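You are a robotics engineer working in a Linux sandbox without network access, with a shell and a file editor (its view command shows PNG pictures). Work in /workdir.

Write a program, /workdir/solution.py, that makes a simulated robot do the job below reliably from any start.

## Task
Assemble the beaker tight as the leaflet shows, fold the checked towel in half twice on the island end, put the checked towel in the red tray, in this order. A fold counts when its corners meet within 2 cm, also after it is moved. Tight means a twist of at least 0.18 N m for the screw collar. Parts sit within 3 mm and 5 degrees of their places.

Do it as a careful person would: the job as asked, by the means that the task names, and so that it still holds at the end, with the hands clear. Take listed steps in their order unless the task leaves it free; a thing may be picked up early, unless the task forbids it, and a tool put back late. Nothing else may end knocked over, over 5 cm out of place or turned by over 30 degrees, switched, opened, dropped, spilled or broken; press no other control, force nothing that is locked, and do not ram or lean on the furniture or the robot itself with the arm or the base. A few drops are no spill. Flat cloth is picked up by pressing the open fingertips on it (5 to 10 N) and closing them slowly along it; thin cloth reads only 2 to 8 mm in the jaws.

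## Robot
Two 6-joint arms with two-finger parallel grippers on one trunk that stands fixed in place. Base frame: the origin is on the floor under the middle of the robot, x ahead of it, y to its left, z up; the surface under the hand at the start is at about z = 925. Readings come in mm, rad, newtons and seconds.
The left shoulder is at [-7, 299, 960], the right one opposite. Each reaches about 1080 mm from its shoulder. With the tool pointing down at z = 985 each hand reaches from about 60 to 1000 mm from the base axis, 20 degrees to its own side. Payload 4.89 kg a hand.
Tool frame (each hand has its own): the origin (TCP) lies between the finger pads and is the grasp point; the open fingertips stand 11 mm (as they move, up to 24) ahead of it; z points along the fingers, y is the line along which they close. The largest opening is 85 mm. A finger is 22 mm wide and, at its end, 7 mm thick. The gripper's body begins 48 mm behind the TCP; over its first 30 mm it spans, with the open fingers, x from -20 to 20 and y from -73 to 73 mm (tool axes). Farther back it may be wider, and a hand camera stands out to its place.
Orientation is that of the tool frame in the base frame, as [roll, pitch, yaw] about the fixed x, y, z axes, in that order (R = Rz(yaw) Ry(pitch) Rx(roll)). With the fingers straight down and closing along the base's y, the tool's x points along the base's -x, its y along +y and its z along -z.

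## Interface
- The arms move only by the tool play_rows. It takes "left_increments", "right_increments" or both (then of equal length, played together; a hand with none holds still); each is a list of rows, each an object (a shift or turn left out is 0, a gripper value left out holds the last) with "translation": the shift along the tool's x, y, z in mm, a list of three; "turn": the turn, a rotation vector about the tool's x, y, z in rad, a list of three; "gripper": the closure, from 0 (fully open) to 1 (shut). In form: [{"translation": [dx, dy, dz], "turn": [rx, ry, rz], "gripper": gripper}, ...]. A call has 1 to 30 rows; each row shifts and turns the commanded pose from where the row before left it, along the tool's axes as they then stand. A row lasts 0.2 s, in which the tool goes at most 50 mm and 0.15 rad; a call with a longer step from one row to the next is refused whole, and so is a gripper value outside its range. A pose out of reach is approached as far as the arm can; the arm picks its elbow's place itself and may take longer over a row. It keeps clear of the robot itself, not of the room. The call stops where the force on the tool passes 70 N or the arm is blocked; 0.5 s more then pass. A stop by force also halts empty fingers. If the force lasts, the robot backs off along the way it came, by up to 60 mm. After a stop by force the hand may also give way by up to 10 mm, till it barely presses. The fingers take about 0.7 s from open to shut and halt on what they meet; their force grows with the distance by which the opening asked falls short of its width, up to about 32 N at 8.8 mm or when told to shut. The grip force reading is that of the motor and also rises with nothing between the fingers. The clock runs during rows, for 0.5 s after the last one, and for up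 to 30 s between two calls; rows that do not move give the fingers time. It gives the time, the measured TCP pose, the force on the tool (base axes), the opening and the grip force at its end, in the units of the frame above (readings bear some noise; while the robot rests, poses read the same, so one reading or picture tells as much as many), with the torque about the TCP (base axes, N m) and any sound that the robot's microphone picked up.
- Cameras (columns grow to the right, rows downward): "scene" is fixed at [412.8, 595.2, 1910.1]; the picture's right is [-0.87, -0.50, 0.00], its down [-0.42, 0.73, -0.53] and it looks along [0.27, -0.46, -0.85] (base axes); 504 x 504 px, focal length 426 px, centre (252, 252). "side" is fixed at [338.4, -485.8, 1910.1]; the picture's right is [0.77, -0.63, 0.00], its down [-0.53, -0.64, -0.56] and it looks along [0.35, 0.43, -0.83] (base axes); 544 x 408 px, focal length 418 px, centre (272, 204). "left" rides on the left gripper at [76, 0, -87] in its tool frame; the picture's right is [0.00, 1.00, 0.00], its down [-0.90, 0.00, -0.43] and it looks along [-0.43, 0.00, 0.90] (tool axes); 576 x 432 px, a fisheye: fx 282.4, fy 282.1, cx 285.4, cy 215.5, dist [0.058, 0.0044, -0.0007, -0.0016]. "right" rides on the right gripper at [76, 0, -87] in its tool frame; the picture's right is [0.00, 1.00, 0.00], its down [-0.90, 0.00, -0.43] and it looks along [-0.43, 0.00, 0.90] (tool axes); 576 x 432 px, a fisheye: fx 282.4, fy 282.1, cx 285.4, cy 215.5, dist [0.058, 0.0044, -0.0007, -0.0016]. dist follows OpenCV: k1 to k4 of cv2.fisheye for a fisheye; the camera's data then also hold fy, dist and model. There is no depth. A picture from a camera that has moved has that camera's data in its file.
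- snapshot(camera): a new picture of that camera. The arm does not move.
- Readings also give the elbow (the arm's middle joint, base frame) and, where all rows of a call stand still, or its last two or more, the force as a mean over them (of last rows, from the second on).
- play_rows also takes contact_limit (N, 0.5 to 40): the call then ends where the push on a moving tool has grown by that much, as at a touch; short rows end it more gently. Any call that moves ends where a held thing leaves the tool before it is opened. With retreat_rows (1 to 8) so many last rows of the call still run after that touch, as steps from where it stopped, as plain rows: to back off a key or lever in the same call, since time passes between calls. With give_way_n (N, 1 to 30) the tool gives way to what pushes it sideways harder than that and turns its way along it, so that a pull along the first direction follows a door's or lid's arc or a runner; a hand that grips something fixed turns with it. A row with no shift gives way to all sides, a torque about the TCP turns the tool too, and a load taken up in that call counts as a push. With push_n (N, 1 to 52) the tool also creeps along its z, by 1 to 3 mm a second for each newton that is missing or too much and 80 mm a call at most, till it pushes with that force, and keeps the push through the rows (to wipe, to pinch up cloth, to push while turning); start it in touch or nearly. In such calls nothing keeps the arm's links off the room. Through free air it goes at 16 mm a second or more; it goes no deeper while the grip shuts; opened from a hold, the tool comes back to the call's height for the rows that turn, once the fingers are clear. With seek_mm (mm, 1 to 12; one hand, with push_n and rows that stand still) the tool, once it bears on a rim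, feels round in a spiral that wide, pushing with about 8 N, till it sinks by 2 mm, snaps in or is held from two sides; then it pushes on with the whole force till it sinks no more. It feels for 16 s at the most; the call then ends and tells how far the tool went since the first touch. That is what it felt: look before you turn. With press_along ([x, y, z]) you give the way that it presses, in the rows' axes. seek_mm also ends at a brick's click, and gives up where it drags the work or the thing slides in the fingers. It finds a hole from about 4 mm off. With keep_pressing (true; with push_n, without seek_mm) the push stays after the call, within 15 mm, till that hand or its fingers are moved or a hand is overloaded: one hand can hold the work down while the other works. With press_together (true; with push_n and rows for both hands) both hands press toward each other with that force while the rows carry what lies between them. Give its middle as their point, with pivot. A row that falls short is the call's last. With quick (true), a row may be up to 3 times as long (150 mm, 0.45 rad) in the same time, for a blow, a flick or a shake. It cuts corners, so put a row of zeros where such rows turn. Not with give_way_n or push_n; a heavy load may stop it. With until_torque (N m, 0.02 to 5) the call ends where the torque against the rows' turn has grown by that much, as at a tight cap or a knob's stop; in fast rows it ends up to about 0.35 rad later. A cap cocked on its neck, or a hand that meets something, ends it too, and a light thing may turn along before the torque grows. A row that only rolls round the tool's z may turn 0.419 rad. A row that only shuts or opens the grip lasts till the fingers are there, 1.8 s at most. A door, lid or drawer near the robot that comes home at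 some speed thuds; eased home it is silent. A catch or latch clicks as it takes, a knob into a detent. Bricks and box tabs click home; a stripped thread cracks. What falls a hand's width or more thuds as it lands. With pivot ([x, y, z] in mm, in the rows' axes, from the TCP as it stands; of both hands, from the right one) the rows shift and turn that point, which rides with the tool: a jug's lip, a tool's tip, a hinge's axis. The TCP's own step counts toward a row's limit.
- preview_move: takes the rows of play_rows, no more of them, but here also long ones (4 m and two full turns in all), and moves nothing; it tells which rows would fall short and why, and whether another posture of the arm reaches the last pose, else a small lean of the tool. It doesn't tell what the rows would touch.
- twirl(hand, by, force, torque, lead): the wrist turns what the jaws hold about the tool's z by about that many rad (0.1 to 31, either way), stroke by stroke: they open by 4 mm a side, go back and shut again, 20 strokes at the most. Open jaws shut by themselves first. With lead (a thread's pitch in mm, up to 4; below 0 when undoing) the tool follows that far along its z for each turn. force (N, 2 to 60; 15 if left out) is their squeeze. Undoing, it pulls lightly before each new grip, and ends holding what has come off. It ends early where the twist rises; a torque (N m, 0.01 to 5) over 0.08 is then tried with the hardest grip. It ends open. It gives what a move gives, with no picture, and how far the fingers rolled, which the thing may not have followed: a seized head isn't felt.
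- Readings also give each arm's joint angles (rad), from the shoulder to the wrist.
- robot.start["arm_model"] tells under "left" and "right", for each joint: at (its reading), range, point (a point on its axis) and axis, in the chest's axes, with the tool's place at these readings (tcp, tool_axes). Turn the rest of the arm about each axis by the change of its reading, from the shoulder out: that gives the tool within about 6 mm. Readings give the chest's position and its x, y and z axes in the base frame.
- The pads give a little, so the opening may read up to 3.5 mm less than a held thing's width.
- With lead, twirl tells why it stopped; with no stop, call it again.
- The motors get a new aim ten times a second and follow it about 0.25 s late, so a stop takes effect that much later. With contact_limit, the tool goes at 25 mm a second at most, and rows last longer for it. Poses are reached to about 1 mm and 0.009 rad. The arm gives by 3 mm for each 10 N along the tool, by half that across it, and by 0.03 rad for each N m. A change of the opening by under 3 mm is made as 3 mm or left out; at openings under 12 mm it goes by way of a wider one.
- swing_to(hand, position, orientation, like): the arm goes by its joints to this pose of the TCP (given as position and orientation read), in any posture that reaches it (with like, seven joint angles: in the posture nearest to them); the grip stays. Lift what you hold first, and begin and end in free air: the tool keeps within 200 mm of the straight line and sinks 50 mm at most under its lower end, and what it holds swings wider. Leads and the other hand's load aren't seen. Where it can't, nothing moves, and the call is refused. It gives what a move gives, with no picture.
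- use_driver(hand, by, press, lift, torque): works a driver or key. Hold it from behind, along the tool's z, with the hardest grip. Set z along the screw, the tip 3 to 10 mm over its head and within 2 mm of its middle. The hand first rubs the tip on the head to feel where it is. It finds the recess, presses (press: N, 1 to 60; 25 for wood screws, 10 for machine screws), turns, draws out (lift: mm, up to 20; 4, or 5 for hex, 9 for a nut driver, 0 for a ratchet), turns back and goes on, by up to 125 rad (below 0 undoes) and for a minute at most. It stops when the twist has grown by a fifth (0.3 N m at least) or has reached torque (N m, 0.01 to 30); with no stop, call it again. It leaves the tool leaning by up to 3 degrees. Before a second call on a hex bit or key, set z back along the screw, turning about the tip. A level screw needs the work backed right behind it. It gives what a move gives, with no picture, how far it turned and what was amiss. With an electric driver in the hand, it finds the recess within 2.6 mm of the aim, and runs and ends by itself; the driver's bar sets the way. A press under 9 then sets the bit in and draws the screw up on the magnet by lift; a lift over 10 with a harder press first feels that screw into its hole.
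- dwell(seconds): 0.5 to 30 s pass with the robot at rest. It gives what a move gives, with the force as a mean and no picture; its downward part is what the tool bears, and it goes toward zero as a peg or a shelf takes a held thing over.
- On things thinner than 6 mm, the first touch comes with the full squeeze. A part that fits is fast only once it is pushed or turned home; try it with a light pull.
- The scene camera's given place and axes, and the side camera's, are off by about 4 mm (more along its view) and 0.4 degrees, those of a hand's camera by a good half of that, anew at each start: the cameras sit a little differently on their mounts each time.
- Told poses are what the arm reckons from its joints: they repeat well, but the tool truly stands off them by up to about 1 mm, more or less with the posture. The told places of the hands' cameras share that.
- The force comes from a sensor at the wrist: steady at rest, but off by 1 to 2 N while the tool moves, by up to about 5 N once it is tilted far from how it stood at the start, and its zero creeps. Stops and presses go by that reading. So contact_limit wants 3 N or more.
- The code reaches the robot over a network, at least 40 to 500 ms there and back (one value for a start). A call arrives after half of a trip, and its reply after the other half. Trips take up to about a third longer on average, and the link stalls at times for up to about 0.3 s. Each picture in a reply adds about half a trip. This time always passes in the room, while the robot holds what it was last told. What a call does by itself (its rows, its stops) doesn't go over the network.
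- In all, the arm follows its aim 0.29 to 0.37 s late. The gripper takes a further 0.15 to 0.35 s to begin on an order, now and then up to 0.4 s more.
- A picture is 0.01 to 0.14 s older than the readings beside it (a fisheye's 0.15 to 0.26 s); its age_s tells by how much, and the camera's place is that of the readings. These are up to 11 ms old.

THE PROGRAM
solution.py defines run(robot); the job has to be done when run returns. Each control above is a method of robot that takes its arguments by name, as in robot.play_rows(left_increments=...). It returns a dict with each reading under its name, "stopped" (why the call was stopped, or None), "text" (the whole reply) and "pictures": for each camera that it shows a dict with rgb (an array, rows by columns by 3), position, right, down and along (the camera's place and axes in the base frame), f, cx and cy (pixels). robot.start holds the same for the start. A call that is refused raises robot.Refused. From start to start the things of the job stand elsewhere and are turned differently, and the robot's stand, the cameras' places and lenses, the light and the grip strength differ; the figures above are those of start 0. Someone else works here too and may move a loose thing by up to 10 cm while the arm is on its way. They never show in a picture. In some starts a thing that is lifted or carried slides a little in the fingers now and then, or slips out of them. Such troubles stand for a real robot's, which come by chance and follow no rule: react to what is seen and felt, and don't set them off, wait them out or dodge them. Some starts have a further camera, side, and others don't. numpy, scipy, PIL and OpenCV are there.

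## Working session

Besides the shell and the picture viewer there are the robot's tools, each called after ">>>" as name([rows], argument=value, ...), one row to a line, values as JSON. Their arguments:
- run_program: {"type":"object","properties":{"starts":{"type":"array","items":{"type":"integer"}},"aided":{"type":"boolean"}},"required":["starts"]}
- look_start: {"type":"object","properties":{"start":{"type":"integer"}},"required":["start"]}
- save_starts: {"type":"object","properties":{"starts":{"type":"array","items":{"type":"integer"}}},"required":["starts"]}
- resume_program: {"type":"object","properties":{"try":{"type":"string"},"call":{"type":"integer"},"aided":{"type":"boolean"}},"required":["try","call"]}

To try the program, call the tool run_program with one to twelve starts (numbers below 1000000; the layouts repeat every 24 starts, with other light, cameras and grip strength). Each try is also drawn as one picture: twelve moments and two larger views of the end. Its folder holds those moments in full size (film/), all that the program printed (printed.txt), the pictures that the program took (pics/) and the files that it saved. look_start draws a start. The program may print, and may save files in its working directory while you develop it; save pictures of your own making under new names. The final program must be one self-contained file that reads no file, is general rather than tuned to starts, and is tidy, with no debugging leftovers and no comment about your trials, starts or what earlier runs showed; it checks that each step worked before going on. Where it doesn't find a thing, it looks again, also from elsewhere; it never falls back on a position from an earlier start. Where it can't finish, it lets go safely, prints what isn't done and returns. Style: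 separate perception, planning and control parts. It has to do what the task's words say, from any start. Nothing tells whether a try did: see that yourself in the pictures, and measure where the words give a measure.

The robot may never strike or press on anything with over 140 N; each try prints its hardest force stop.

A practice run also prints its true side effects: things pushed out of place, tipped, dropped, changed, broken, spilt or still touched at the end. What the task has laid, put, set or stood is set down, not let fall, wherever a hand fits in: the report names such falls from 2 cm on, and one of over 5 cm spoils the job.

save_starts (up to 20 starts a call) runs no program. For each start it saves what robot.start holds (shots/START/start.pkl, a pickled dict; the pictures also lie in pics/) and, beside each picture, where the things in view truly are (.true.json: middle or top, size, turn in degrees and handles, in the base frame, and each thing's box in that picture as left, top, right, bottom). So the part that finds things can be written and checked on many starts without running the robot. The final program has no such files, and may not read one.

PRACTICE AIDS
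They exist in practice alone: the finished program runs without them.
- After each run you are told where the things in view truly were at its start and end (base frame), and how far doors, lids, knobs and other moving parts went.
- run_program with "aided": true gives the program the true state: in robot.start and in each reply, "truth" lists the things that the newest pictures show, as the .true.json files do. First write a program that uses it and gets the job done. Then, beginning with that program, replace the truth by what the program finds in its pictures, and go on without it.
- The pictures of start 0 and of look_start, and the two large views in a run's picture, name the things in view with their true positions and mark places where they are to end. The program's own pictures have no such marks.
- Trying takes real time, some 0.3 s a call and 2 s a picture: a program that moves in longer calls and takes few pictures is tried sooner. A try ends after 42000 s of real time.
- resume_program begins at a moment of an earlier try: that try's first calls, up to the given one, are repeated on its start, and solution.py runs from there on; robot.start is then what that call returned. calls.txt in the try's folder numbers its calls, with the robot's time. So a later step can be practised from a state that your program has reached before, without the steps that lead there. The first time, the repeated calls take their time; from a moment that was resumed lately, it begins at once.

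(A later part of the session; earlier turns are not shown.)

```bash
cd /workdir && cat dev/debug.py dev/lib.py dev/t33.py dev/t34.py dev/x5.py dev/ed.py; cat lg.sh
```

```text
# ---- development hooks (not part of the final program)
import pickle, time, traceback, functools, os
np.set_printoptions(precision=1, suppress=True, linewidth=200)
_LOG = open('log.txt', 'w'); _T = {}; _STATE = {'n': 0, 'rig': None, 'scene': None}; _CHECK = {}
_NAMES = {'cup': 'beaker cup', 'handle ring': 'handle ring', 'spout': 'spout', 'screw collar': 'screw collar', 'cover': 'spout cover'}
def _fmt(a):
    if isinstance(a, (float, np.floating)): return f'{a:.2f}'
    if isinstance(a, Pose): return f'{a.p} tilt {np.degrees(angle_between(a.axis, Z)):.0f}'
    if isinstance(a, Shape): return a.name
    if isinstance(a, Cloth): return f'{a.corners[:, :2].round().astype(int).tolist()} size {a.size} fill {a.fill:.2f} stray {a.stray:.0f} whole {a.whole}'
    if isinstance(a, Quad): return f'{a.corners[:, :2].round().astype(int).tolist()}'
    if isinstance(a, (tuple, list)): return '(' + ', '.join(_fmt(x) for x in a[:6]) + ')'
    if isinstance(a, Hand): return a.side
    if isinstance(a, (View, Grip)): return type(a).__name__
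    return str(a)[:160]
def DEBUG(*a):
    rig = _STATE['rig']
    print(f"{_STATE['n']:4} {rig.reading['time'] if rig else 0:6.1f}", *[_fmt(x) for x in a], file=_LOG, flush=True)
def _err(shape, pose):
    t = _T.get(_NAMES.get(shape.name))
    if not t or pose is None: return ''
    return f"err {pose([0, 0, -27 if shape is RING else -shape.height / 2]) - t['centre']} truetilt {t['tilt']}"
class _Spy:
    def __init__(s, robot): s.robot, s.start, s.Refused = robot, robot.start, robot.Refused
    def __getattr__(s, name):
        def call(**k):
            r = getattr(s.robot, name)(**k); _STATE['n'] += 1
            if name == 'snapshot':
                for t in r.get('truth') or []: _T[t['name']] = t
            else:
                heard = [l for l in r['text'].splitlines() if l.startswith('heard')]
                stop = r['stopped'] if r['stopped'] and 'as much as was asked' not in r['stopped'] else ''
                if heard or stop: DEBUG('  !!', stop[:90], *heard)
                if k.get('push_n', 0) > 30 and not k['right_increments'][0] == {}: DEBUG('    twist', r['right_moment'][2], 'z', r['right_position'][2])
            return r
        return call
def _wrap(cls, name, after=None):
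    f = getattr(cls, name, None)
    if f is None: return
    @functools.wraps(f)
    def g(s, *a, **k):
        try: r = f(s, *a, **k)
        except Trouble as e:
            if not getattr(e, 'told', 0): DEBUG('TROUBLE in', name, e); e.told = 1
            raise
        if after: after(s, r, *a, **k)
        else: DEBUG(name, *a, '->', r)
        return r
    setattr(cls, name, g)
_SHAPES = {s.name: s for s in (CUP, RING, SPOUT, COLLAR, COVER, POST)}
def _plain(a):
    if isinstance(a, Shape): return ('@Shape', a.name)
    if isinstance(a, (Pose, Quad)): return ('@obj', type(a).__name__, _plain(vars(a)))
    if isinstance(a, dict): return ('@dict', [(_plain(k), _plain(v)) for k, v in a.items()])
    if isinstance(a, list): return [_plain(x) for x in a]
    return a
def _back(a):
    if isinstance(a, tuple) and a and isinstance(a[0], str):
        if a[0] == '@Shape': return _SHAPES[a[1]]
        if a[0] == '@obj': return globals()[a[1]](**_back(a[2]))
        if a[0] == '@dict': return {_back(k): _back(v) for k, v in a[1]}
    return [_back(x) for x in a] if isinstance(a, list) else a
def CHECK(tag):
    rig = _STATE['rig']
    _CHECK[_STATE['n']] = _plain(dict(scene=vars(_STATE['scene']), start={k: v for k, v in _STATE['start'].items() if k not in ('pictures', 'truth')},
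                                      hands={h.side: [h.mount, h.cast] for h in (rig.left, rig.right)}))
    pickle.dump(_CHECK, open('check.pkl', 'wb')); DEBUG('== CHECK', tag)
def RESUME(robot, folder=None, n=None):
    """dev/resume.txt: try folder and call number"""
    if folder is None: folder, n = open('/workdir/dev/resume.txt').read().split()
    checks = pickle.load(open(f'/workdir/runs/{folder}/check.pkl', 'rb'))
    state = _back(checks[max(k for k in checks if k <= int(n))])
    now, robot.start = robot.start, state['start']
    rig, scene = Rig(robot), Scene()
    rig.reading = now; _STATE['n'] = int(n); vars(scene).update(state['scene'])
    for h in (rig.left, rig.right): h.mount, h.cast = state['hands'][h.side]
    return rig, scene
def _hook(cls, key):
    init = cls.__init__
    def g(s, *a):
        init(s, *a); _STATE[key] = s
        if key == 'rig': _STATE['start'] = a[0].start
    cls.__init__ = g
_hook(Rig, 'rig'); _hook(Scene, 'scene')
_VIEWS = []
def _looked(s, v):
    v.n = _STATE['n']
    _VIEWS.append(dict(n=v.n, side=s.side, tool=(v.tool.p, v.tool.R), opening=s.opening, mount=None if s.mount is None else (s.mount.p, s.mount.R), cast=s.cast, truth=dict(_T)))
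_wrap(Hand, 'look', _looked)
def _found(tag):
    def log(s, fits, *a, **k):
        r = _STATE['scene'].likeliest(s.shape, fits)
        DEBUG(tag, s.shape, *r, r[0] and _STATE['scene'].merit(s.shape, *r), _err(s.shape, r[0]))
    return log
_wrap(Finder, 'search', _found('  search')); _wrap(Finder, 'follow', _found('  follow'))
_wrap(Finder, 'support', lambda s, r, p: DEBUG('  support', s.shape, r, _err(s.shape, p)))
_wrap(Finder, 'refine_held', lambda s, r, p, tool, *a, **k: DEBUG('  held', s.shape, r[1], 'moved', tool.R.T @ (r[0](s.shape.middle) - p(s.shape.middle)), np.degrees(tool.R.T @ rotvec(r[0].R @ p.R.T)), _err(s.shape, r[0])))
_settled = Finder.settled
def _settled_log(s, pose):
    import sys
    r = _settled(s, pose)
    if sys._getframe(1).f_code.co_name == 'sits': DEBUG('  sits', s.shape, r[1], 'off', r[0].p - pose.p, 'tilt', np.degrees(angle_between(r[0].axis, Z)), _err(s.shape, r[0]))
    return r
Finder.settled = _settled_log
_wrap(Handler, 'take', lambda s, r, shape, *a, **k: DEBUG('take', shape, 'opening', s.hand.opening, 'lean', np.degrees(angle_between(s.hand.pose.axis, -Z)), 'Fz', s.hand.read('ft_force')[2]))
_wrap(Handler, 'release', lambda s, r: DEBUG('  released; Fz', s.hand.read('ft_force')[2]))
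_wrap(Handler, 'fetch', lambda *a: None)
_wrap(Handler, 'put_down', lambda s, r, t: DEBUG('put down', t))
_wrap(Handler, 'lower_onto', lambda s, r, *a, **k: DEBUG('  lowered', r))
for _n in ('survey', 'stand_cup_aside', 'fit', 'tighten', 'close_cover'):
    _wrap(Assembler, _n, lambda s, r, *a, _n=_n: CHECK(_n + ' ' + ' '.join(map(_fmt, a))))
if 'Folder' in globals(): exec(open('/workdir/dev/debug_towel.py').read())
_run = run
def run(robot):
    t0 = time.time()
    try: _run(_Spy(robot))
    except Exception: DEBUG('CRASH'); traceback.print_exc(file=_LOG); print(traceback.format_exc().splitlines()[-1])
    DEBUG('end; real s', time.time() - t0)
    pickle.dump(_VIEWS, open('views.pkl', 'wb'))
import pickle,time,sys,glob
sys.path[:0]=['/workdir']
from montage import montage
for f in sorted(glob.glob('/workdir/dev/src/[abc]*.py')): exec(compile(open(f).read(),f,'exec'))
np.set_printoptions(precision=2,suppress=True,linewidth=170)
I=Pose(np.zeros(3))
STARTS=(0,1,2,3,4,5,6,7,8,9,10,12)
def data(s): return pickle.load(open(f'/workdir/runs/017_start{s}/data.pkl','rb'))
def bgr(v,k=1): 
    im=np.clip(v.rgb[:,:,::-1]-4,0,255).astype(np.uint8)
    return cv2.resize(im,None,fx=k,fy=k,interpolation=cv2.INTER_CUBIC) if k!=1 else im
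def overlay(v,shape,pose,half=55,k=3,col=(0,0,255)):
    im=bgr(v,k); e=outline(v,shape,pose)
    for u in e.uv: cv2.circle(im,tuple(np.int32((u+.5)*k)),1,col,-1)
    c=np.int32(v.project(pose(shape.middle))*k); h=half*k
    im=cv2.copyMakeBorder(im,h,h,h,h,0); c=np.clip(c,0,[576*k,432*k])
    return im[c[1]:c[1]+2*h,c[0]:c[0]+2*h]
def views_of(D,side='right'):
    d=[d for d in D if d['side']==side and d['tag']=='start'][0]
    v=View(d['pic'],Pose(d['p'],d['R']),d['width']); mount,_=calibrate(v)
    d=[d for d in D if d['side']==side and d['tag'] in('over','towel')][0]
    cast=v.cast
    return [(d['tag'],View(d['pic'],Pose(d['p'],d['R']),d['width'],mount,cast)) for d in D if d['side']==side]
NAMES={'cup':'beaker cup','handle ring':'handle ring','spout':'spout','screw collar':'screw collar','cover':'spout cover'}
import json
from PIL import Image
sys.path[:0]=['/workdir/dev']
from pics import looks
def run_views(run):
    for n,(v,f) in looks(run).items():
        if v['mount'] is None: continue
        pic=json.load(open(f[:-4]+'.json')); 
        def make(v=v,f=f,pic=pic):
            pic['rgb']=np.array(Image.open(f).convert('RGB'))
            return View(pic,Pose(*v['tool']),v['opening'],Pose(*v['mount']),v['cast'])
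        yield n,v,make
EDGES=[275,325,275,375,325,325,275,375,375,275,325,325,275,325]
_src=open('/workdir/dev/debug.py').read()
exec(_src[_src.index('_SHAPES ='):_src.index('def CHECK')])
def scene_at(run,n):
    checks=pickle.load(open(f'/workdir/runs/{run}/check.pkl','rb')); st=_back(checks[max(k for k in checks if k<=n)])
    sc=Scene(); vars(sc).update(st['scene']); return sc, ArmModel(st['start'],'right'), st
exec(open('/workdir/dev/lib.py').read())
ims=[]
for run,ns in (('064_start29',(429,433)),('064_start9',None)):
    L={n:(v,m) for n,v,m in run_views(run)}
    if ns is None:
        n=[int(l.split()[0]) for l in open(f'/workdir/runs/{run}/log.txt') if ' edge ' in l][0]; ns=(n,)
    for n in ns:
        v=L[n][1](); ims.append(bgr(v)); print(run,n,find_edge(v),v.camera.p)
cv2.imwrite('/workdir/v/a.png',np.hstack(ims))
exec(open('/workdir/dev/lib.py').read())
rng=np.random.default_rng(0)
for run in sorted(glob.glob('/workdir/runs/064_start*')):
    run=run.split('/')[-1]; lines=open(f'/workdir/runs/{run}/log.txt').read().splitlines()
    L={n:(v,m) for n,v,m in run_views(run)}
    n0=[int(l.split()[0]) for l in lines if 'CHECK fit screw' in l][0]
    ns=[int(l.split()[0]) for l in lines if 'support cup' in l and int(l.split()[0])>n0]
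    ns=ns[:2]+ns[-3:]
    out=[]
    for n in ns:
        sc,arm,st=scene_at(run,n); v=L[n][1](); T=L[n][0]['truth']
        held=[l for l in lines if l.split()[0]==str(n) and 'held cover' in l]
        tc=np.array(T['spout cover']['centre'],float)
        if held: v.carried=[(COVER,Pose(tc+22*Z))]; sc.poses.pop(COVER,None)
        elif n>ns[1]+20 and abs(tc[2]-1057)<6: sc.poses[COVER]=Pose(tc+22*Z)
        sup=lambda: [Finder(s,[v],sc.hiding(s)).support(sc.poses[s]) for s in (CUP,RING,SPOUT,COLLAR)]
        a=sup(); worst=np.zeros(4); c=sc.poses[CUP]
        for k in range(6):
            sc.note(CUP,c.shifted(rng.uniform(15,60)*heading(rng.uniform(0,7)))); worst=np.maximum(worst,sup())
        sc.note(CUP,c)
        p,s=Finder(COLLAR,[v],sc.hiding(COLLAR)).refine(sc.poses[COLLAR],[3,3,.2],1e-4)
        out.append(f"{'H' if held else ' '}{'/'.join('%2d'%(100*x) for x in a)}|{'/'.join('%2d'%(100*x) for x in worst)} e{(p.p-T['screw collar']['centre'])[:2].round(0)}")
    print(run[9:],*out)

def run(robot):
    """free-form towel trials; pops 'folder call code' from dev/queue.txt"""
    import fcntl
    with open('/workdir/dev/queue.txt', 'r+') as f:
        lines = f.read().splitlines(); line = lines[0]
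        f.seek(0); f.truncate(); f.write('\n'.join(lines[1:]) + '\n')
    folder, n, code = line.split(None, 2)
    rig, scene = RESUME(robot, folder, n)
    DEBUG(line)
    G = globals(); G.update(rig=rig, scene=scene, job=Folder(rig, scene))
    exec(open('/workdir/dev/lab.py').read(), G)
    exec(code, G)
import os; os.chdir('/workdir')
def sub(name, old, new, count=1):
    path = name if '/' in name else [f'dev/src/{f}' for f in sorted(os.listdir('dev/src')) if f.startswith(name)][0]
    s = open(path).read()
    assert old in s, (path, old)
    open(path, 'w').write(s.replace(old, new, count))
def between(name, first, after, new):
    """replace from the text first up to (not including) the text after (None: the end)"""
    path = name if '/' in name else [f'dev/src/{f}' for f in sorted(os.listdir('dev/src')) if f.startswith(name)][0]
    s = open(path).read()
    a = s.index(first); b = len(s) if after is None else s.index(after, a + 1)
    open(path, 'w').write(s[:a] + new + s[b:])
#!/bin/sh
grep -v "^ *File\|^    [a-zA-Z^~]\|Traceback\|^ *[\^~]*$" /workdir/runs/$1*/log.txt | cut -c1-${2:-150}
```

```bash
cd /workdir && cp -r dev/src dev/src_064 && cat dev/lab.py dev/debug_towel.py dev/tz.py dev/sum.py; nproc
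```

```text
hand = rig.left
def corners(): return np.array(_T['checked towel']['own_corners'])
def state(tag, look=True):
    if look: hand.look()
    C = corners(); t = _T['checked towel']
    msg = f"{tag}: gap {norm(C[:, None] - C).max():.0f} rel {(C[:3] - C[3]).astype(int).tolist()} z3 {C[3, 2] - TABLE:.0f} top {t['top_z'] - TABLE:.0f} open {t['lies_open']} w {hand.opening:.1f}"
    DEBUG(msg); return msg
def tips():
    return [round(float(hand.pose(np.array([0, s * hand.opening / 2, tip_ahead(hand.opening)]))[2] - TABLE), 1) for s in (-1, 1)]
def felt(tag): DEBUG(tag, 'w', hand.opening, 'tips', tips(), 'F', hand.read('ft_force'), 'M', hand.read('moment') * 1000)
def frame():
    """the corner stack, and the ways along the long and the short edge"""
    towel = find_towel([hand.look()]); DEBUG(towel)
    fw, lf, C = towel.forward, towel.leftward, corners()
    c = at_height(C.mean(0), TABLE); c += fw * ((C - c) @ fw).max() + lf * ((C - c) @ lf).max()
    return c, -lf, -fw
def take(point, inward, side, w, push=10, lean=0.0, layers=4, step=5.0):
    hand.set_opening(w)
    job.go(hand, tips_at(point, 60, inward, side, lean))
    hand.move(tips_at(point, 25, inward, side, lean), step=10)
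    hand.trim(tips_at(point, 22, inward, side, lean))
    hand.move(tips_at(point, 4 + layers - tip_ahead(0) + tip_ahead(w), inward, side, lean), step=8)
    hand.play([STILL] * 6, push_n=push); felt('pressed'); hand.look()
    shares = np.linspace(closure(w), 1, int(w / step) + 1)[1:]
    hand.play([{'gripper': s} for s in shares] + [STILL] * 2, push_n=push); felt('closed')
    hand.set_opening(0)
def spread(w, push=6, step=5.0):
    hand.play([STILL] * 6, push_n=push); felt('down')
    shares = np.linspace(closure(hand.opening), closure(w), int(w / step) + 1)[1:]
    hand.play([{'gripper': s} for s in shares] + [STILL] * 2, push_n=push); felt('spread')
def both(back, inset, w, push=10, slant=0.0, wide=None, push2=6, lean=0.0, swap=False, step=5.0):
    c, long, short = frame(); job.park(rig.right); state('start', False)
    far = c + 210 * long + 148 * short
    if swap: long, short = short, long
    inward = np.cos(slant) * long + np.sin(slant) * short
    point = c + inset * short + (back + w / 2) * inward
    side = -1
    take(point, inward, side, w, push, lean, step=step); print(state('shut'))
    trail = far - point; h = norm(trail)
    at = lambda a, z: tips_at(point + a * trail, z, inward, side)
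    hand.move(at(0, 35), step=8); state('35')
    hand.move(*[at(a, z * h) for a, z in ((0.3, 0.62), (0.7, 1.0), (0.85, 1.35))], step=12); print(state('hang'))
    if norm(corners()[:, None] - corners()).max() > 70: return
    hand.move(*[at(a, z * h) for a, z in ((1, 1.35), (1, 1.12), (0.845, 0.96), (0.44, 0.65), (0.1, 0.28))], at(0, 10), step=10); state('laid')
    spread(wide or w, push2); state('spread')
    hand.rise(120); print(state('end'))
def chord(s, w=84, push=8, step=4.0, side=None, follow=0.0, low=10):
    c, long, short = frame(); job.park(rig.right); state('start', False)
    far = c + 210 * long + 148 * short
    d, e = unit(long + short), unit(long - short)
    point = c + s * d
    side = side or (1 if np.cross(Z, e) @ d > 0 else -1)      # camera over the cloth
    take(point, e, side, w, push, 0.0, layers=2, step=step); print(state('shut'))
    if hand.opening < 0.8: return
    trail = far - point; h = norm(trail)
    at = lambda a, z: tips_at(point + a * trail, z, e, side)
    hand.move(at(0, 35), step=8); state('35')
    hand.move(*[at(a, z * h) for a, z in ((0.3, 0.62), (0.7, 1.0), (0.85, 1.35))], step=12); print(state('hang'))
    if norm(corners()[:, None] - corners()).max() > 70: return
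    hand.move(*[at(a, z * h) for a, z in ((1, 1.35), (1, 1.12), (0.845, 0.96), (0.44, 0.65), (0.1, 0.28))], at(-0.1, low), step=10); state('laid')
    hand.set_opening(70); state('open')
    hand.rise(100); print(state('end'))
def astride(point, inward, side, height, w, drop, w0, hand=hand):
    """inner fingertip at the point, outer one lower by drop"""
    R = tips_at(point, 0, inward, side, drop / max(w, 30)).R
    inner = R @ [0, np.sign(R[:, 1] @ inward) * w / 2, tip_ahead(w0)]
    return Pose(at_height(point, TABLE + height) - inner, R)
def share(inward, hand=hand):
    """load on the inner finger minus that on the outer one"""
    F, M = hand.read('ft_force'), 1000 * hand.read('moment')
    M = M - np.cross(tip_ahead(hand.opening) * hand.pose.axis, F)
    return (M @ np.cross(inward, Z)) / (hand.opening / 2 + 3)
def sweep_in(edge, inward, side, w, drop, push=12, out=4, slide=0.0, stages=1, want=0.0, hand=hand, step=3.3):
    point = edge + (w - out) * inward
    A = lambda h, o=w, d=None, back=0: astride(point - back * inward, inward, side, h, o, drop if d is None else d, w, hand)
    hand.set_opening(w); job.go(hand, A(60)); hand.move(A(28), step=10); hand.trim(A(24)); hand.move(A(6 + drop), step=8)
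    hand.play([STILL] * 7, push_n=push); felt('pressed'); DEBUG('share', share(inward, hand))
    for _ in range(4):
        off = share(inward, hand) - want
        if abs(off) < 0.3 * push: break
        new = drop + np.clip(0.1 * off, -1, 1)
        hand.play(rows_along([A(0), A(0, d=new)]) + [STILL] * 4, push_n=push); drop = new
        felt('leaned'); DEBUG('share', share(inward, hand), 'drop', drop)
    hand.look()
    ws = np.r_[np.linspace(w, 12, int((w - 12) / step) + 1), 5]
    rows = rows_along([A(0, o, back=slide * (w - o)) for o in ws])
    rows = [dict(row, gripper=closure(o if o > 6 else 0)) for row, o in zip(rows, ws[1:])]
    for part in np.array_split(np.arange(len(rows)), stages):
        hand.play([rows[k] for k in part] + [STILL] * 2, push_n=push); felt('closing'); DEBUG('share', share(inward, hand))
        if stages > 1: state('stage')
    hand.set_opening(0)
    return point - slide * (w - 5) * inward
def tip(w=80, drop=3.0, slant=np.pi / 4, inset=0, lay=True, flip=True, stroke=None, low=14, **k):
    c, long, short = frame(); job.park(rig.right); state('start', False)
    far = c + 210 * long + 148 * short
    inward = np.cos(slant) * long + np.sin(slant) * short
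    point = sweep_in(c + inset * short, inward, -1, w, drop, **k); print(state('shut'))
    trail = far - (c + inset * short + (w - 4) * inward); h = norm(trail)
    at = lambda p, z: tips_at(p, z, inward, -1)
    hand.move(at(point, 35), step=8); state('35')
    hand.move(*[at(point + a * trail, z * h) for a, z in ((0.3, 0.62), (0.7, 1.0), (0.85, 1.35))], step=12); print(state('hang'))
    if norm(corners()[:, None] - corners()).max() > 70 or not lay: return
    top = point + 0.85 * trail
    if flip: trail = trail - 2 * (trail @ inward) * inward; top = top + 120 * -Y * 0
    end = top - trail if not flip else top - 0.5 * trail
    hand.move(*[at(end + a * trail, z * h) for a, z in ((1, 1.35), (1, 1.12), (0.845, 0.96), (0.44, 0.65), (0.1, 0.28))], at(end, low), step=10); state('laid')
    hand.set_opening(30); state('open')
    way = inward if flip else -inward
    hand.move(at(end + (stroke or w + 10) * way, low), step=8); state('stroked')
    hand.rise(100); print(state('end'))
def end(w=50, inset=65, drop=3.0, opening=36, stroke=20, low=12, iron=True, **k):
    c, long, short = frame(); job.park(rig.right); s0 = state('start', False)
    point = sweep_in(c + inset * short, long, -1, w, drop, **k); state('shut')
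    h = 210 - (w - 4)
    at = lambda a, z: tips_at(point + a * h * long, z, long, -1)
    hand.move(at(0, 30), step=8); state('30')
    hand.move(*[at(a, z * h) for a, z in ((0.3, 0.62), (0.7, 1.0), (0.9, 1.45))], step=12); s1 = state('hang')
    if norm(corners()[:, None] - corners()).max() > 90: print(s0, s1); return
    hand.move(*[at(a + 0.2, z * h) for a, z in ((1, 1.45), (1, 1.15), (0.845, 0.96), (0.44, 0.65), (0.1, 0.28))], at(0.1, low), step=10); state('laid')
    hand.set_opening(opening); state('open')
    hand.move(at(0.1 - stroke / h, low), step=8); state('stroked')
    hand.rise(100); s2 = state('end')
    print(s0[:50], '|', s1[:13], '|', s2)
def trailer(hitch, heading_, path, L=140, step=12):
    """hitch points and headings along a polyline"""
    out, rear = [], hitch - L * heading_
    for goal in path:
        n = int(norm(goal - hitch) / step) + 1
        for p in np.linspace(hitch, goal, n + 1)[1:]:
            h = unit((p - rear) * [1, 1, 0]); rear = p - L * h; out.append((p, h))
        hitch = goal
    return out
def crease(w=44, drop=2.8, inset=75, **k):
    towel = find_towel([hand.look()]); job.park(rig.right); s0 = state('start', False)
    fw, lf = towel.forward, towel.leftward
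    point = sweep_in(at_height(towel.corners[1], TABLE) - inset * fw, lf, k.pop('side', 1), w, drop, **k); state('shut')
    return s0, point, lf
def tow(**k):
    side = k.get('side', 1)
    s0, point, lf = crease(**k)
    tray = scene.tray; a = long_axis(tray); b = np.cross(Z, a); T = at_height(tray.centre, TABLE)
    hand.move(tips_at(point, 14, lf, side), step=6); state('up')
    P = lambda x, y, z: at_height(T + x * a + y * b, TABLE + z)
    me = at_height(point, TABLE + 14)
    legs = [[me + [60, -50, 0], me + [140, -20, 0], me + [150, 70, 0]], [me + [90, 150, 0], me + [0, 180, 0]], [P(-250, -120, 14), P(-260, 20, 14), P(-235, 90, 14)],
            [P(-180, 85, 45), P(-120, 45, 55)], [P(-30, 10, 55)], [P(50, 0, 55)], [P(95, 0, 40), P(100, 0, 18)]]
    h = -lf
    for leg in legs:
        way = trailer(me, h, leg); me, h = way[-1]
        hand.move(*[tips_at(p, p[2] - TABLE, -d, side) for p, d in way], step=13); DEBUG('at', me, h, hand.joints); state('leg')
    hand.set_opening(40); state('open')
    hand.move(hand.pose.shifted(20 * h), step=8); hand.rise(120); print(s0[:50], '|', state('end'))
def reach_of(z): return np.interp(z, [14, 55, 80, 100, 120, 150], [132, 121, 111, 100, 87, 62])
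def held(side=-1):
    return tips_of(hand.pose), -unit(np.cross(side * hand.pose.R[:, 0], Z) * [1, 1, 0])
def haul(pivot, angle, z, keys, side=-1, step=10):
    """keys: (pivot, angle, height); the hitch stands ahead of the pivot"""
    poses = []
    for p2, a2, z2 in keys:
        n = int(max(norm(p2 - pivot) / step, abs(a2 - angle) * 120 / step, abs(z2 - z) / step)) + 1
        for s in np.arange(1, n + 1) / n:
            p, a, h = pivot + s * (p2 - pivot), angle + s * (a2 - angle), z + s * (z2 - z)
            poses.append(tips_at(p + reach_of(h) * heading(a), h, -heading(a), side))
        pivot, angle, z = p2, a2, z2
    hand.move(*poses, step=2 * step); state(f'haul {np.degrees(angle):.0f} {z}')
    return pivot, angle, z
def side_entry(high=90, spin=14, inner=100, back=55):
    me, h = held(); a0 = np.arctan2(h[1], h[0])
    tray = scene.tray; a = long_axis(tray); b = np.cross(Z, a); T = at_height(tray.centre, TABLE); at = np.arctan2(a[1], a[0])
    S = (me - reach_of(14) * h, a0, 14)
    gate = T - back * a - 260 * b
    S = haul(*S, [(S[0] + 40 * h, a0, spin), (gate + [0, -40, 0], at, spin), (gate, at + np.pi / 2, spin)])
    S = haul(*S, [(gate, at + np.pi / 2, high)])
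    S = haul(*S, [(T - back * a - 120 * b, at + np.pi / 2, high)])
    S = haul(*S, [(T - back * a, at + np.pi / 2, inner)])
    S = haul(*S, [(T - back * a, at, inner)])
    S = haul(*S, [(T - 48 * a, at, 18)])
    hand.set_opening(36); hand.rise(120); print(state('end'))
def smooth(ahead, aside, by, lateral=0.0, push=3, w=60, floor=4):
    """press on the top layer at a place measured from the bottom corner, and slide"""
    tray = scene.tray; a = long_axis(tray); b = np.cross(Z, a)
    hand.look(); spot = at_height(corners()[3], TABLE) + ahead * a - aside * b
    hand.set_opening(w)
    pose = lambda z: tips_at(spot, z - tip_ahead(0) + tip_ahead(w), b, -1)
    job.go(hand, pose(60)); hand.move(pose(floor + 12), step=8)
    hand.play([STILL] * 10, push_n=push); felt('on'); state('pressed')
    n = int(np.hypot(by, lateral) / 3) + 1
    hand.play([{'translation': list(hand.pose.R.T @ (-by * a + lateral * b) / n)}] * n + [STILL] * 2, push_n=push); felt('slid'); state('slid')
    hand.rise(60); print(state('smoothed'))
def edge_x(): return _EDGE
def previews(xe=275):
    for tilt in (35, 45, 60):
        for yaw in (0, -30):
            out = []
            for y in (-50, 50, 150, 250):
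                R = pointing_down(np.radians(yaw), np.radians(tilt)) @ turned(np.pi / 2 * Z)
                ok = ''
                for flip in (0, np.pi):
                    g = Pose(np.array([xe - 60, y, TABLE - 5.0]), R @ turned(flip * Z))
                    r = rig.robot.preview_move(left_increments=rows_along([hand.pose, Pose(at_height(g.p + 100 * X, 1100), g.R), g]))
                    DEBUG(tilt, yaw, y, flip, hand.arm.solve(g, 0.05)); print(r['text'][:300].replace('\n', ' '), file=_LOG)
def slide(centre, goal, turn, push=7, yaw=0.0, w=WIDEST, floor=0):
    hand.set_opening(w)
    pose = lambda p, a, z: Pose(at_height(p, TABLE + z + tip_ahead(w)), pointing_down(a))
    job.go(hand, pose(centre, yaw, 60)); hand.move(pose(centre, yaw, 12 + floor), step=10)
    hand.play([STILL] * 9, push_n=push); felt('on')
    n = int(max(norm(goal - centre) / 9, abs(turn) / 0.08)) + 1
    rows = rows_along([pose(centre + s * (goal - centre), yaw + s * turn, 0) for s in np.linspace(0, 1, n + 1)])
    hand.play(rows + [STILL] * 2, push_n=push); felt('slid'); state('slid')
    hand.rise(120)
def to_edge(xe=275, over=35, y=80):
    towel = find_towel([hand.look()]); job.park(rig.right); state('start', False)
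    a = np.arctan2(towel.forward[1], towel.forward[0]); c = at_height(towel.centre, TABLE)
    mid = np.array([xe + 170, y, TABLE])
    slide(c, mid, np.pi / 2 - a, yaw=a - np.pi / 2 * 0)
    DEBUG(corners()[3], 'meant', mid + [-105, 75, 0])
    slide(mid, np.array([xe + 105 - over, y, TABLE]), 0, yaw=np.pi / 2)
    print(state('at edge'), corners()[3])
def by_tip(tip, yaw, tilt, w, upper=1):
    """upper fingertip (upper=1) or the middle (0) at a place; closing in the vertical plane"""
    R = pointing_down(yaw, tilt) @ turned(-np.pi / 2 * Z)
    s = np.sign(R[:, 1] @ heading(yaw))
    return Pose(np.array(tip, float) - R @ [0, upper * s * w / 2, tip_ahead(w)], R)
def faces(xe, y, tilt=55, w=70, high=7, yaw=0.0):
    tilt = np.radians(tilt)
    U = lambda x, z, o=w: by_tip([xe + x, y, TABLE + z], yaw, tilt, o)
    hand.set_opening(w); job.go(hand, U(-30, 130)); hand.move(U(-40, 35), step=15); state('before')
    hand.move(U(-3, 30), step=8); hand.trim(U(-3, 28)); hand.move(U(-3, high), step=6); felt('astride'); state('astride')
    ws = np.r_[np.linspace(w, 12, int((w - 12) / 5) + 1), 5]
    rows = [dict(row, gripper=closure(o if o > 6 else 0)) for row, o in zip(rows_along([U(-3, high, o) for o in ws]), ws[1:])]
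    hand.play(rows + [STILL] * 3); hand.set_opening(0); felt('shut'); return state('shut')
def deliver(hold, far, tilt=55, end_tilt=35, low=8, yaw0=0.0, opening=16, hang_tilt=20):
    """hold: inset of the tips from the corner (along long, along short)"""
    me = tips_of(hand.pose); trail = far - me; h = norm(trail)
    P = lambda p, z, t, yaw: by_tip(at_height(p, TABLE + z), yaw, np.radians(t), 0, 0)
    hand.move(P(me, 30, tilt, yaw0), step=8); state('30')
    hand.move(*[P(me + a * trail, z * h, t, yaw0) for a, z, t in ((0.3, 0.62, 40), (0.7, 1.0, hang_tilt), (0.85, 1.3, hang_tilt))], step=12); s1 = state('hang')
    if norm(corners()[:, None] - corners()).max() > 70: print(s1); return
    tray = scene.tray; a = long_axis(tray); b = np.cross(Z, a); T = at_height(tray.centre, TABLE)
    end = T - (105 - hold[0]) * a + (75 - hold[1]) * b; lay = (210 - hold[0]) * a - (150 - hold[1]) * b
    yaw = yaw0 + np.arctan2(lay[1], lay[0]) - np.arctan2(trail[1], trail[0])
    hand.travel(P(end + lay, 1.3 * h, hang_tilt, yaw), 0, 15); state('over')
    hand.move(*[P(end + s * lay, 4 + z * h, t, yaw) for s, z, t in ((1, 1.05, hang_tilt), (0.845, 0.92, hang_tilt), (0.44, 0.62, end_tilt), (0.1, 0.27, end_tilt))], P(end, 4 + low, end_tilt, yaw), step=10); felt('laid'); state('laid')
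    hand.set_opening(opening); state('open')
    hand.move(hand.pose.shifted(-45 * hand.pose.axis), step=6); state('drawn')
    hand.rise(100); print(s1[:9], '|', state('end'), 'corner off', (corners()[3] - (T - 105 * a + 75 * b))[:2])
def diag(xe=275, over=40, y=0, **k):
    hand.look(); c = at_height(corners()[3], TABLE) + [105, -75, 0]; t = np.arctan2(75, 105)
    slide(c, np.array([xe + 129 - over, y, TABLE]), t, yaw=np.pi / 2 - 0.6); s0 = state('at edge'); C = corners().mean(0)
    print(s0[:50], '|', faces(xe, C[1])[:70])
    inset = xe - 3 - corners()[3][0] if 0 else over - 3
    deliver(inset * np.array([105, 75]) / 129, np.array([xe + 258 - over, y, TABLE]), **k)
def straight(xe=275, over=32, y=20, **k):
    hand.look(); c = at_height(corners()[3], TABLE) + [105, -75, 0]
    slide(c, np.array([xe + 105 - over, y - 75, TABLE]), 0, yaw=np.pi / 2); s0 = state('at edge'); C = corners().mean(0)
    print(s0[:50], '|', faces(xe, C[1] - 16)[:70])
    deliver((over - 3, 16), np.array([xe + 210 - over, y - 150, TABLE]), **k)
def _towel():
    t = _T.get('checked towel')
    if not t: return ''
    C = np.array(t['own_corners']); d = lambda a, b: round(float(norm(C[a] - C[b])))
    return f"true {C[3].round().astype(int).tolist()} {(C[:3] - C[3]).round().astype(int).tolist()} d03 {d(0,3)} d12 {d(1,2)} max {max(d(a, b) for a in range(4) for b in range(4))} top {t['top_z']}"
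_wrap(Folder, 'survey', lambda s, r, *a, **k: (DEBUG('survey folds', r.folds, r, r.corners[0, 2] - TABLE), DEBUG('   ', _towel()), CHECK('towel')))
_wrap(Folder, 'pinch', lambda s, r, p, *a, **k: DEBUG('pinch', *[x for h in p for x in (h, h.opening, h.pose(24 * Z) - TABLE * Z)]))
_wrap(Folder, 'carry', lambda s, r, p, *a, **k: DEBUG('  carry', *[x for h in p for x in (h.opening, h.pose(24 * Z) - TABLE * Z)]))
for _n in ('fold_away', 'fold_across', 'lay_in_tray'): _wrap(Folder, _n, lambda *a, **k: None)
_wrap(Folder, 'locate_edge', lambda s, r: DEBUG('edge', s.edge))
_wrap(Folder, 'slide', lambda s, r, p: DEBUG('  slide', p[0].p, p[-1].p))
_wrap(Folder, 'bring_to_edge', lambda s, r, t: DEBUG('at edge', s.edge, r, _towel()))
_wrap(Folder, 'take_by_faces', lambda s, r, c: DEBUG('faces', s.rig.left.opening, s.rig.left.read('ft_force')))
_find_towel = find_towel
def find_towel(views, *a, **k):
    r = _find_towel(views, *a, **k)
    if len(views) == 1: DEBUG('  towel', r and r.folds, r)
    return r
_find_corner = find_corner
def find_corner(views, corner, *a):
    r = _find_corner(views, corner, *a)
    t = _T.get('checked towel'); near = ''
    if t and r is not None:
        C = np.array(t['own_corners']); near = (r - C[np.argmin(norm(C - r) + 3 * C[:, 2])])
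    DEBUG('  corner', corner[:2], '->', None if r is None else r[:2], 'err', near); return r
_find_tray = find_tray
def find_tray(*a):
    r = _find_tray(*a); t = _T.get('red tray')
    DEBUG('  tray', r and r.size, 'err', r and t and (r.centre - t['centre'])[:2]); return r
"""tz.py run ... : plan view of the towel from the last left look -> v/a.png (x up, y left)"""
exec(open('/workdir/dev/lib.py').read())
ims=[]
for a in sys.argv[1:]:
    r,_,k=a.partition(':'); run=glob.glob(f'/workdir/runs/{r}')[0].split('/')[-1] if '_' in r else glob.glob(f'/workdir/runs/{r}*')[0].split('/')[-1]
    L=list(run_views(run)); n,d,m=L[-1] if not k else min(L,key=lambda l:abs(l[0]-int(k))); v=m()
    t=d['truth']['checked towel']; c=np.array(t['centre'])
    xs,ys=np.meshgrid(c[0]+150-np.arange(375)*.8,c[1]+120-np.arange(300)*.8,indexing='ij')
    im=sample(bgr(v),v.project(np.dstack([xs,ys,0*xs+935]))).copy()
    for i,p in enumerate(t['own_corners']):
        cv2.circle(im,(int((c[1]+120-p[1])/.8),int((c[0]+150-p[0])/.8)),2,[(255,0,0),(0,160,255),(0,0,255),(0,0,0)][i],-1)
    ims.append(cv2.putText(im,run[1:3]+'/'+run[9:]+f':{n}',(5,18),0,.6,(0,255,255),2))
while len(ims)%5: ims.append(0*ims[0])
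cv2.imwrite('/workdir/v/a.png',np.vstack([np.hstack(ims[k:k+5]) for k in range(0,len(ims),5)]))
"""sum.py NNN : short summary of full runs"""
import sys, glob, re
for d in sorted(glob.glob(f'/workdir/runs/{sys.argv[1]}_start*'), key=lambda d: int(d.split('start')[1])):
    L = open(d + '/log.txt').read().splitlines(); out = []
    for l in L:
        n = l[:4].strip(); t = l[12:].strip()
        if 'TROUBLE' in l or 'CRASH' in l or 'Error' in l: out.append(f'[{n} {t[:90]}]')
        elif t.startswith('!!') and 'heard' not in t and 'push on' not in t and 'torque' not in t and 'touch' not in t: out.append(f'({n} {t[3:75]})')
        elif t.startswith('survey folds'): out.append('f' + t.split()[2])
        elif t.startswith('true') and 'max' in t: m = re.search(r'd03 (\d+) d12 (\d+) max (\d+) top (\d+)', t); out.append('/'.join(m.groups()[1:]))
        elif t.startswith('pinch'): out.append('p' + ','.join(re.findall(r'(?:left|right) ([\d.]+)', t)))
        elif t.startswith('faces'): out.append('F' + t.split()[1])
        elif t.startswith('end;'): out.append(t)
    print(d.split('/')[-1], *out)
2
```

```bash
cd /workdir && ./lg.sh 064_start25 220 | sed -n '/CHECK close_cover/,$p'
```

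```text
 263  562.3 == CHECK close_cover 
 269  572.6   tray [284. 212.] err [ 1. -3.]
 269  572.6 survey folds 0 [[581, -193], [878, -185], [869, 217], [576, 217]] size [294.8 406. ] fill 1.00 stray 0 whole True 2.00
 269  572.6     true [871, 224, 926] [[-297, -4, 0], [-292, -416, 0], [8, -412, 0]] d03 297 d12 300 max 509 top 939.0
 269  572.6 == CHECK towel
 276  590.8   corner [ 580.7 -192.6] -> [ 579.1 -192.3] err [ 0.1 -0.3  1. ]
 278  592.7   corner [576.1 217.2] -> [573.5 218.6] err [-0.5 -1.4  1. ]
 282  600.9     balance -5.75 1.10 11.30 0.53 1.10 9.80
 283  603.0     balance 1.66 0.64 11.00 0.09 1.14 9.60
 285  608.3 pinch right 3.30 [ 617.9 -173.7    1.5] left 3.60 [612.9 199.4   1. ]
 286  610.4   carry 2.60 [ 611.7 -178.    22.9] 2.60 [606.2 204.4  24.2]
 287  616.8   carry 2.60 [ 389.5 -182.3   23.9] 2.60 [384.1 200.5  22.3]
 288  621.3   carry 2.60 [ 516.  -178.9  113.1] 2.60 [510.6 203.1 114.2]
 292  624.4   corner [ 644.3 -195.8] -> [ 649.2 -196.1] err [ 0.2 -0.1  1. ]
 292  624.4   corner [638.6 222.1] -> [641.9 221.2] err [-1.1  0.2  1. ]
 293  629.8   carry 2.60 [ 611.8 -179.1    9.3] 2.60 [603.5 203.2   8.4]
 303  652.4   tray None err None
 303  652.4 survey folds 1 [[506, -200], [652, -193], [640, 222], [494, 218]] size [145.7 416.5] fill 1.00 stray 0 whole True 2.00
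 303  652.4     true [643, 221, 926] [[0, 2, 2], [10, -413, 8], [8, -416, 0]] d03 3 d12 9 max 418 top 934.0
 303  652.4 == CHECK towel
 309  666.5   corner [ 652.  -193.2] -> [ 658.4 -194. ] err [7.4 1.  1. ]
 313  674.8     balance 0.80 1.70 10.30
 315  680.2 pinch left 5.00 [ 582.9 -154.5    1.5]
 316  682.6   carry 5.00 [ 582.8 -159.6   34.8]
 317  685.2   carry 5.00 [ 584.7 -220.6   33.7]
 318  691.0   carry 5.00 [577.4 -35.5 165.7]
 320  692.3   corner [638.9 154.1] -> [643.8 161. ] err [0.8 3.  1. ]
 321  699.1   carry 5.00 [577.9 119.6  13.3]
 331  719.2   tray None err None
 331  719.2 survey folds 2 [[506, -45], [650, -45], [641, 163], [496, 159]] size [144.5 206.5] fill 0.98 stray 0 whole True 7.00
 331  719.2     true [643, 159, 926] [[1, 2, 1], [-1, 6, 2], [-1, 2, 17]] d03 2 d12 16 max 17 top 943.0
 331  719.2 == CHECK towel
 336  733.7 edge 322.00
 339  742.2   towel 2 [[500, -52], [654, -51], [642, 165], [496, 159]] size [150.  213.6] fill 1.00 stray 0 whole True
 347  762.6   !! stopped in row 3 (left hand): the held thing left the tool; the commanded pose is now the 
 347  764.0   slide [573.1  55.1 935.5] [410.    5.  935.5]
 351  770.3   towel 2 [[365, -118], [542, -3], [462, 127], [284, 9]] size [212.1 151.8] fill 0.99 stray 0 whole False
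 351  770.3 at edge 321.00 [284.    9.2 933. ] true [289, 10, 918] [[-2, -1, 1], [-6, -2, 1], [-4, -3, 11]] d03 2 d12 10 max 12 top 942.0
 360  793.3 faces 4.30 [-1.3 -5.8  6.1]
 361  795.2   carry 4.30 [318.8   8.9  27.4]
 362  801.7   carry 4.30 [507.2   9.  286.7]
 365  809.4   tray [294. 210.] err [4. 0.]
 367  820.4   carry 4.30 [623.1 422.8  14.7]
 376  838.9   tray [290.  209.9] err [ 0.9 -1.3]
 376  838.9 survey folds None [[600, 303], [785, 278], [802, 427], [623, 445]] size [183.1 147.4] fill 0.99 stray 6 whole True 7.00
 376  838.9     true [610, 434, 930] [[-9, 9, 12], [-14, 13, 14], [-11, 10, 20]] d03 17 d12 7 max 25 top 952.0
 376  838.9 == CHECK towel
 383  865.2 end; real s 1325.74
```

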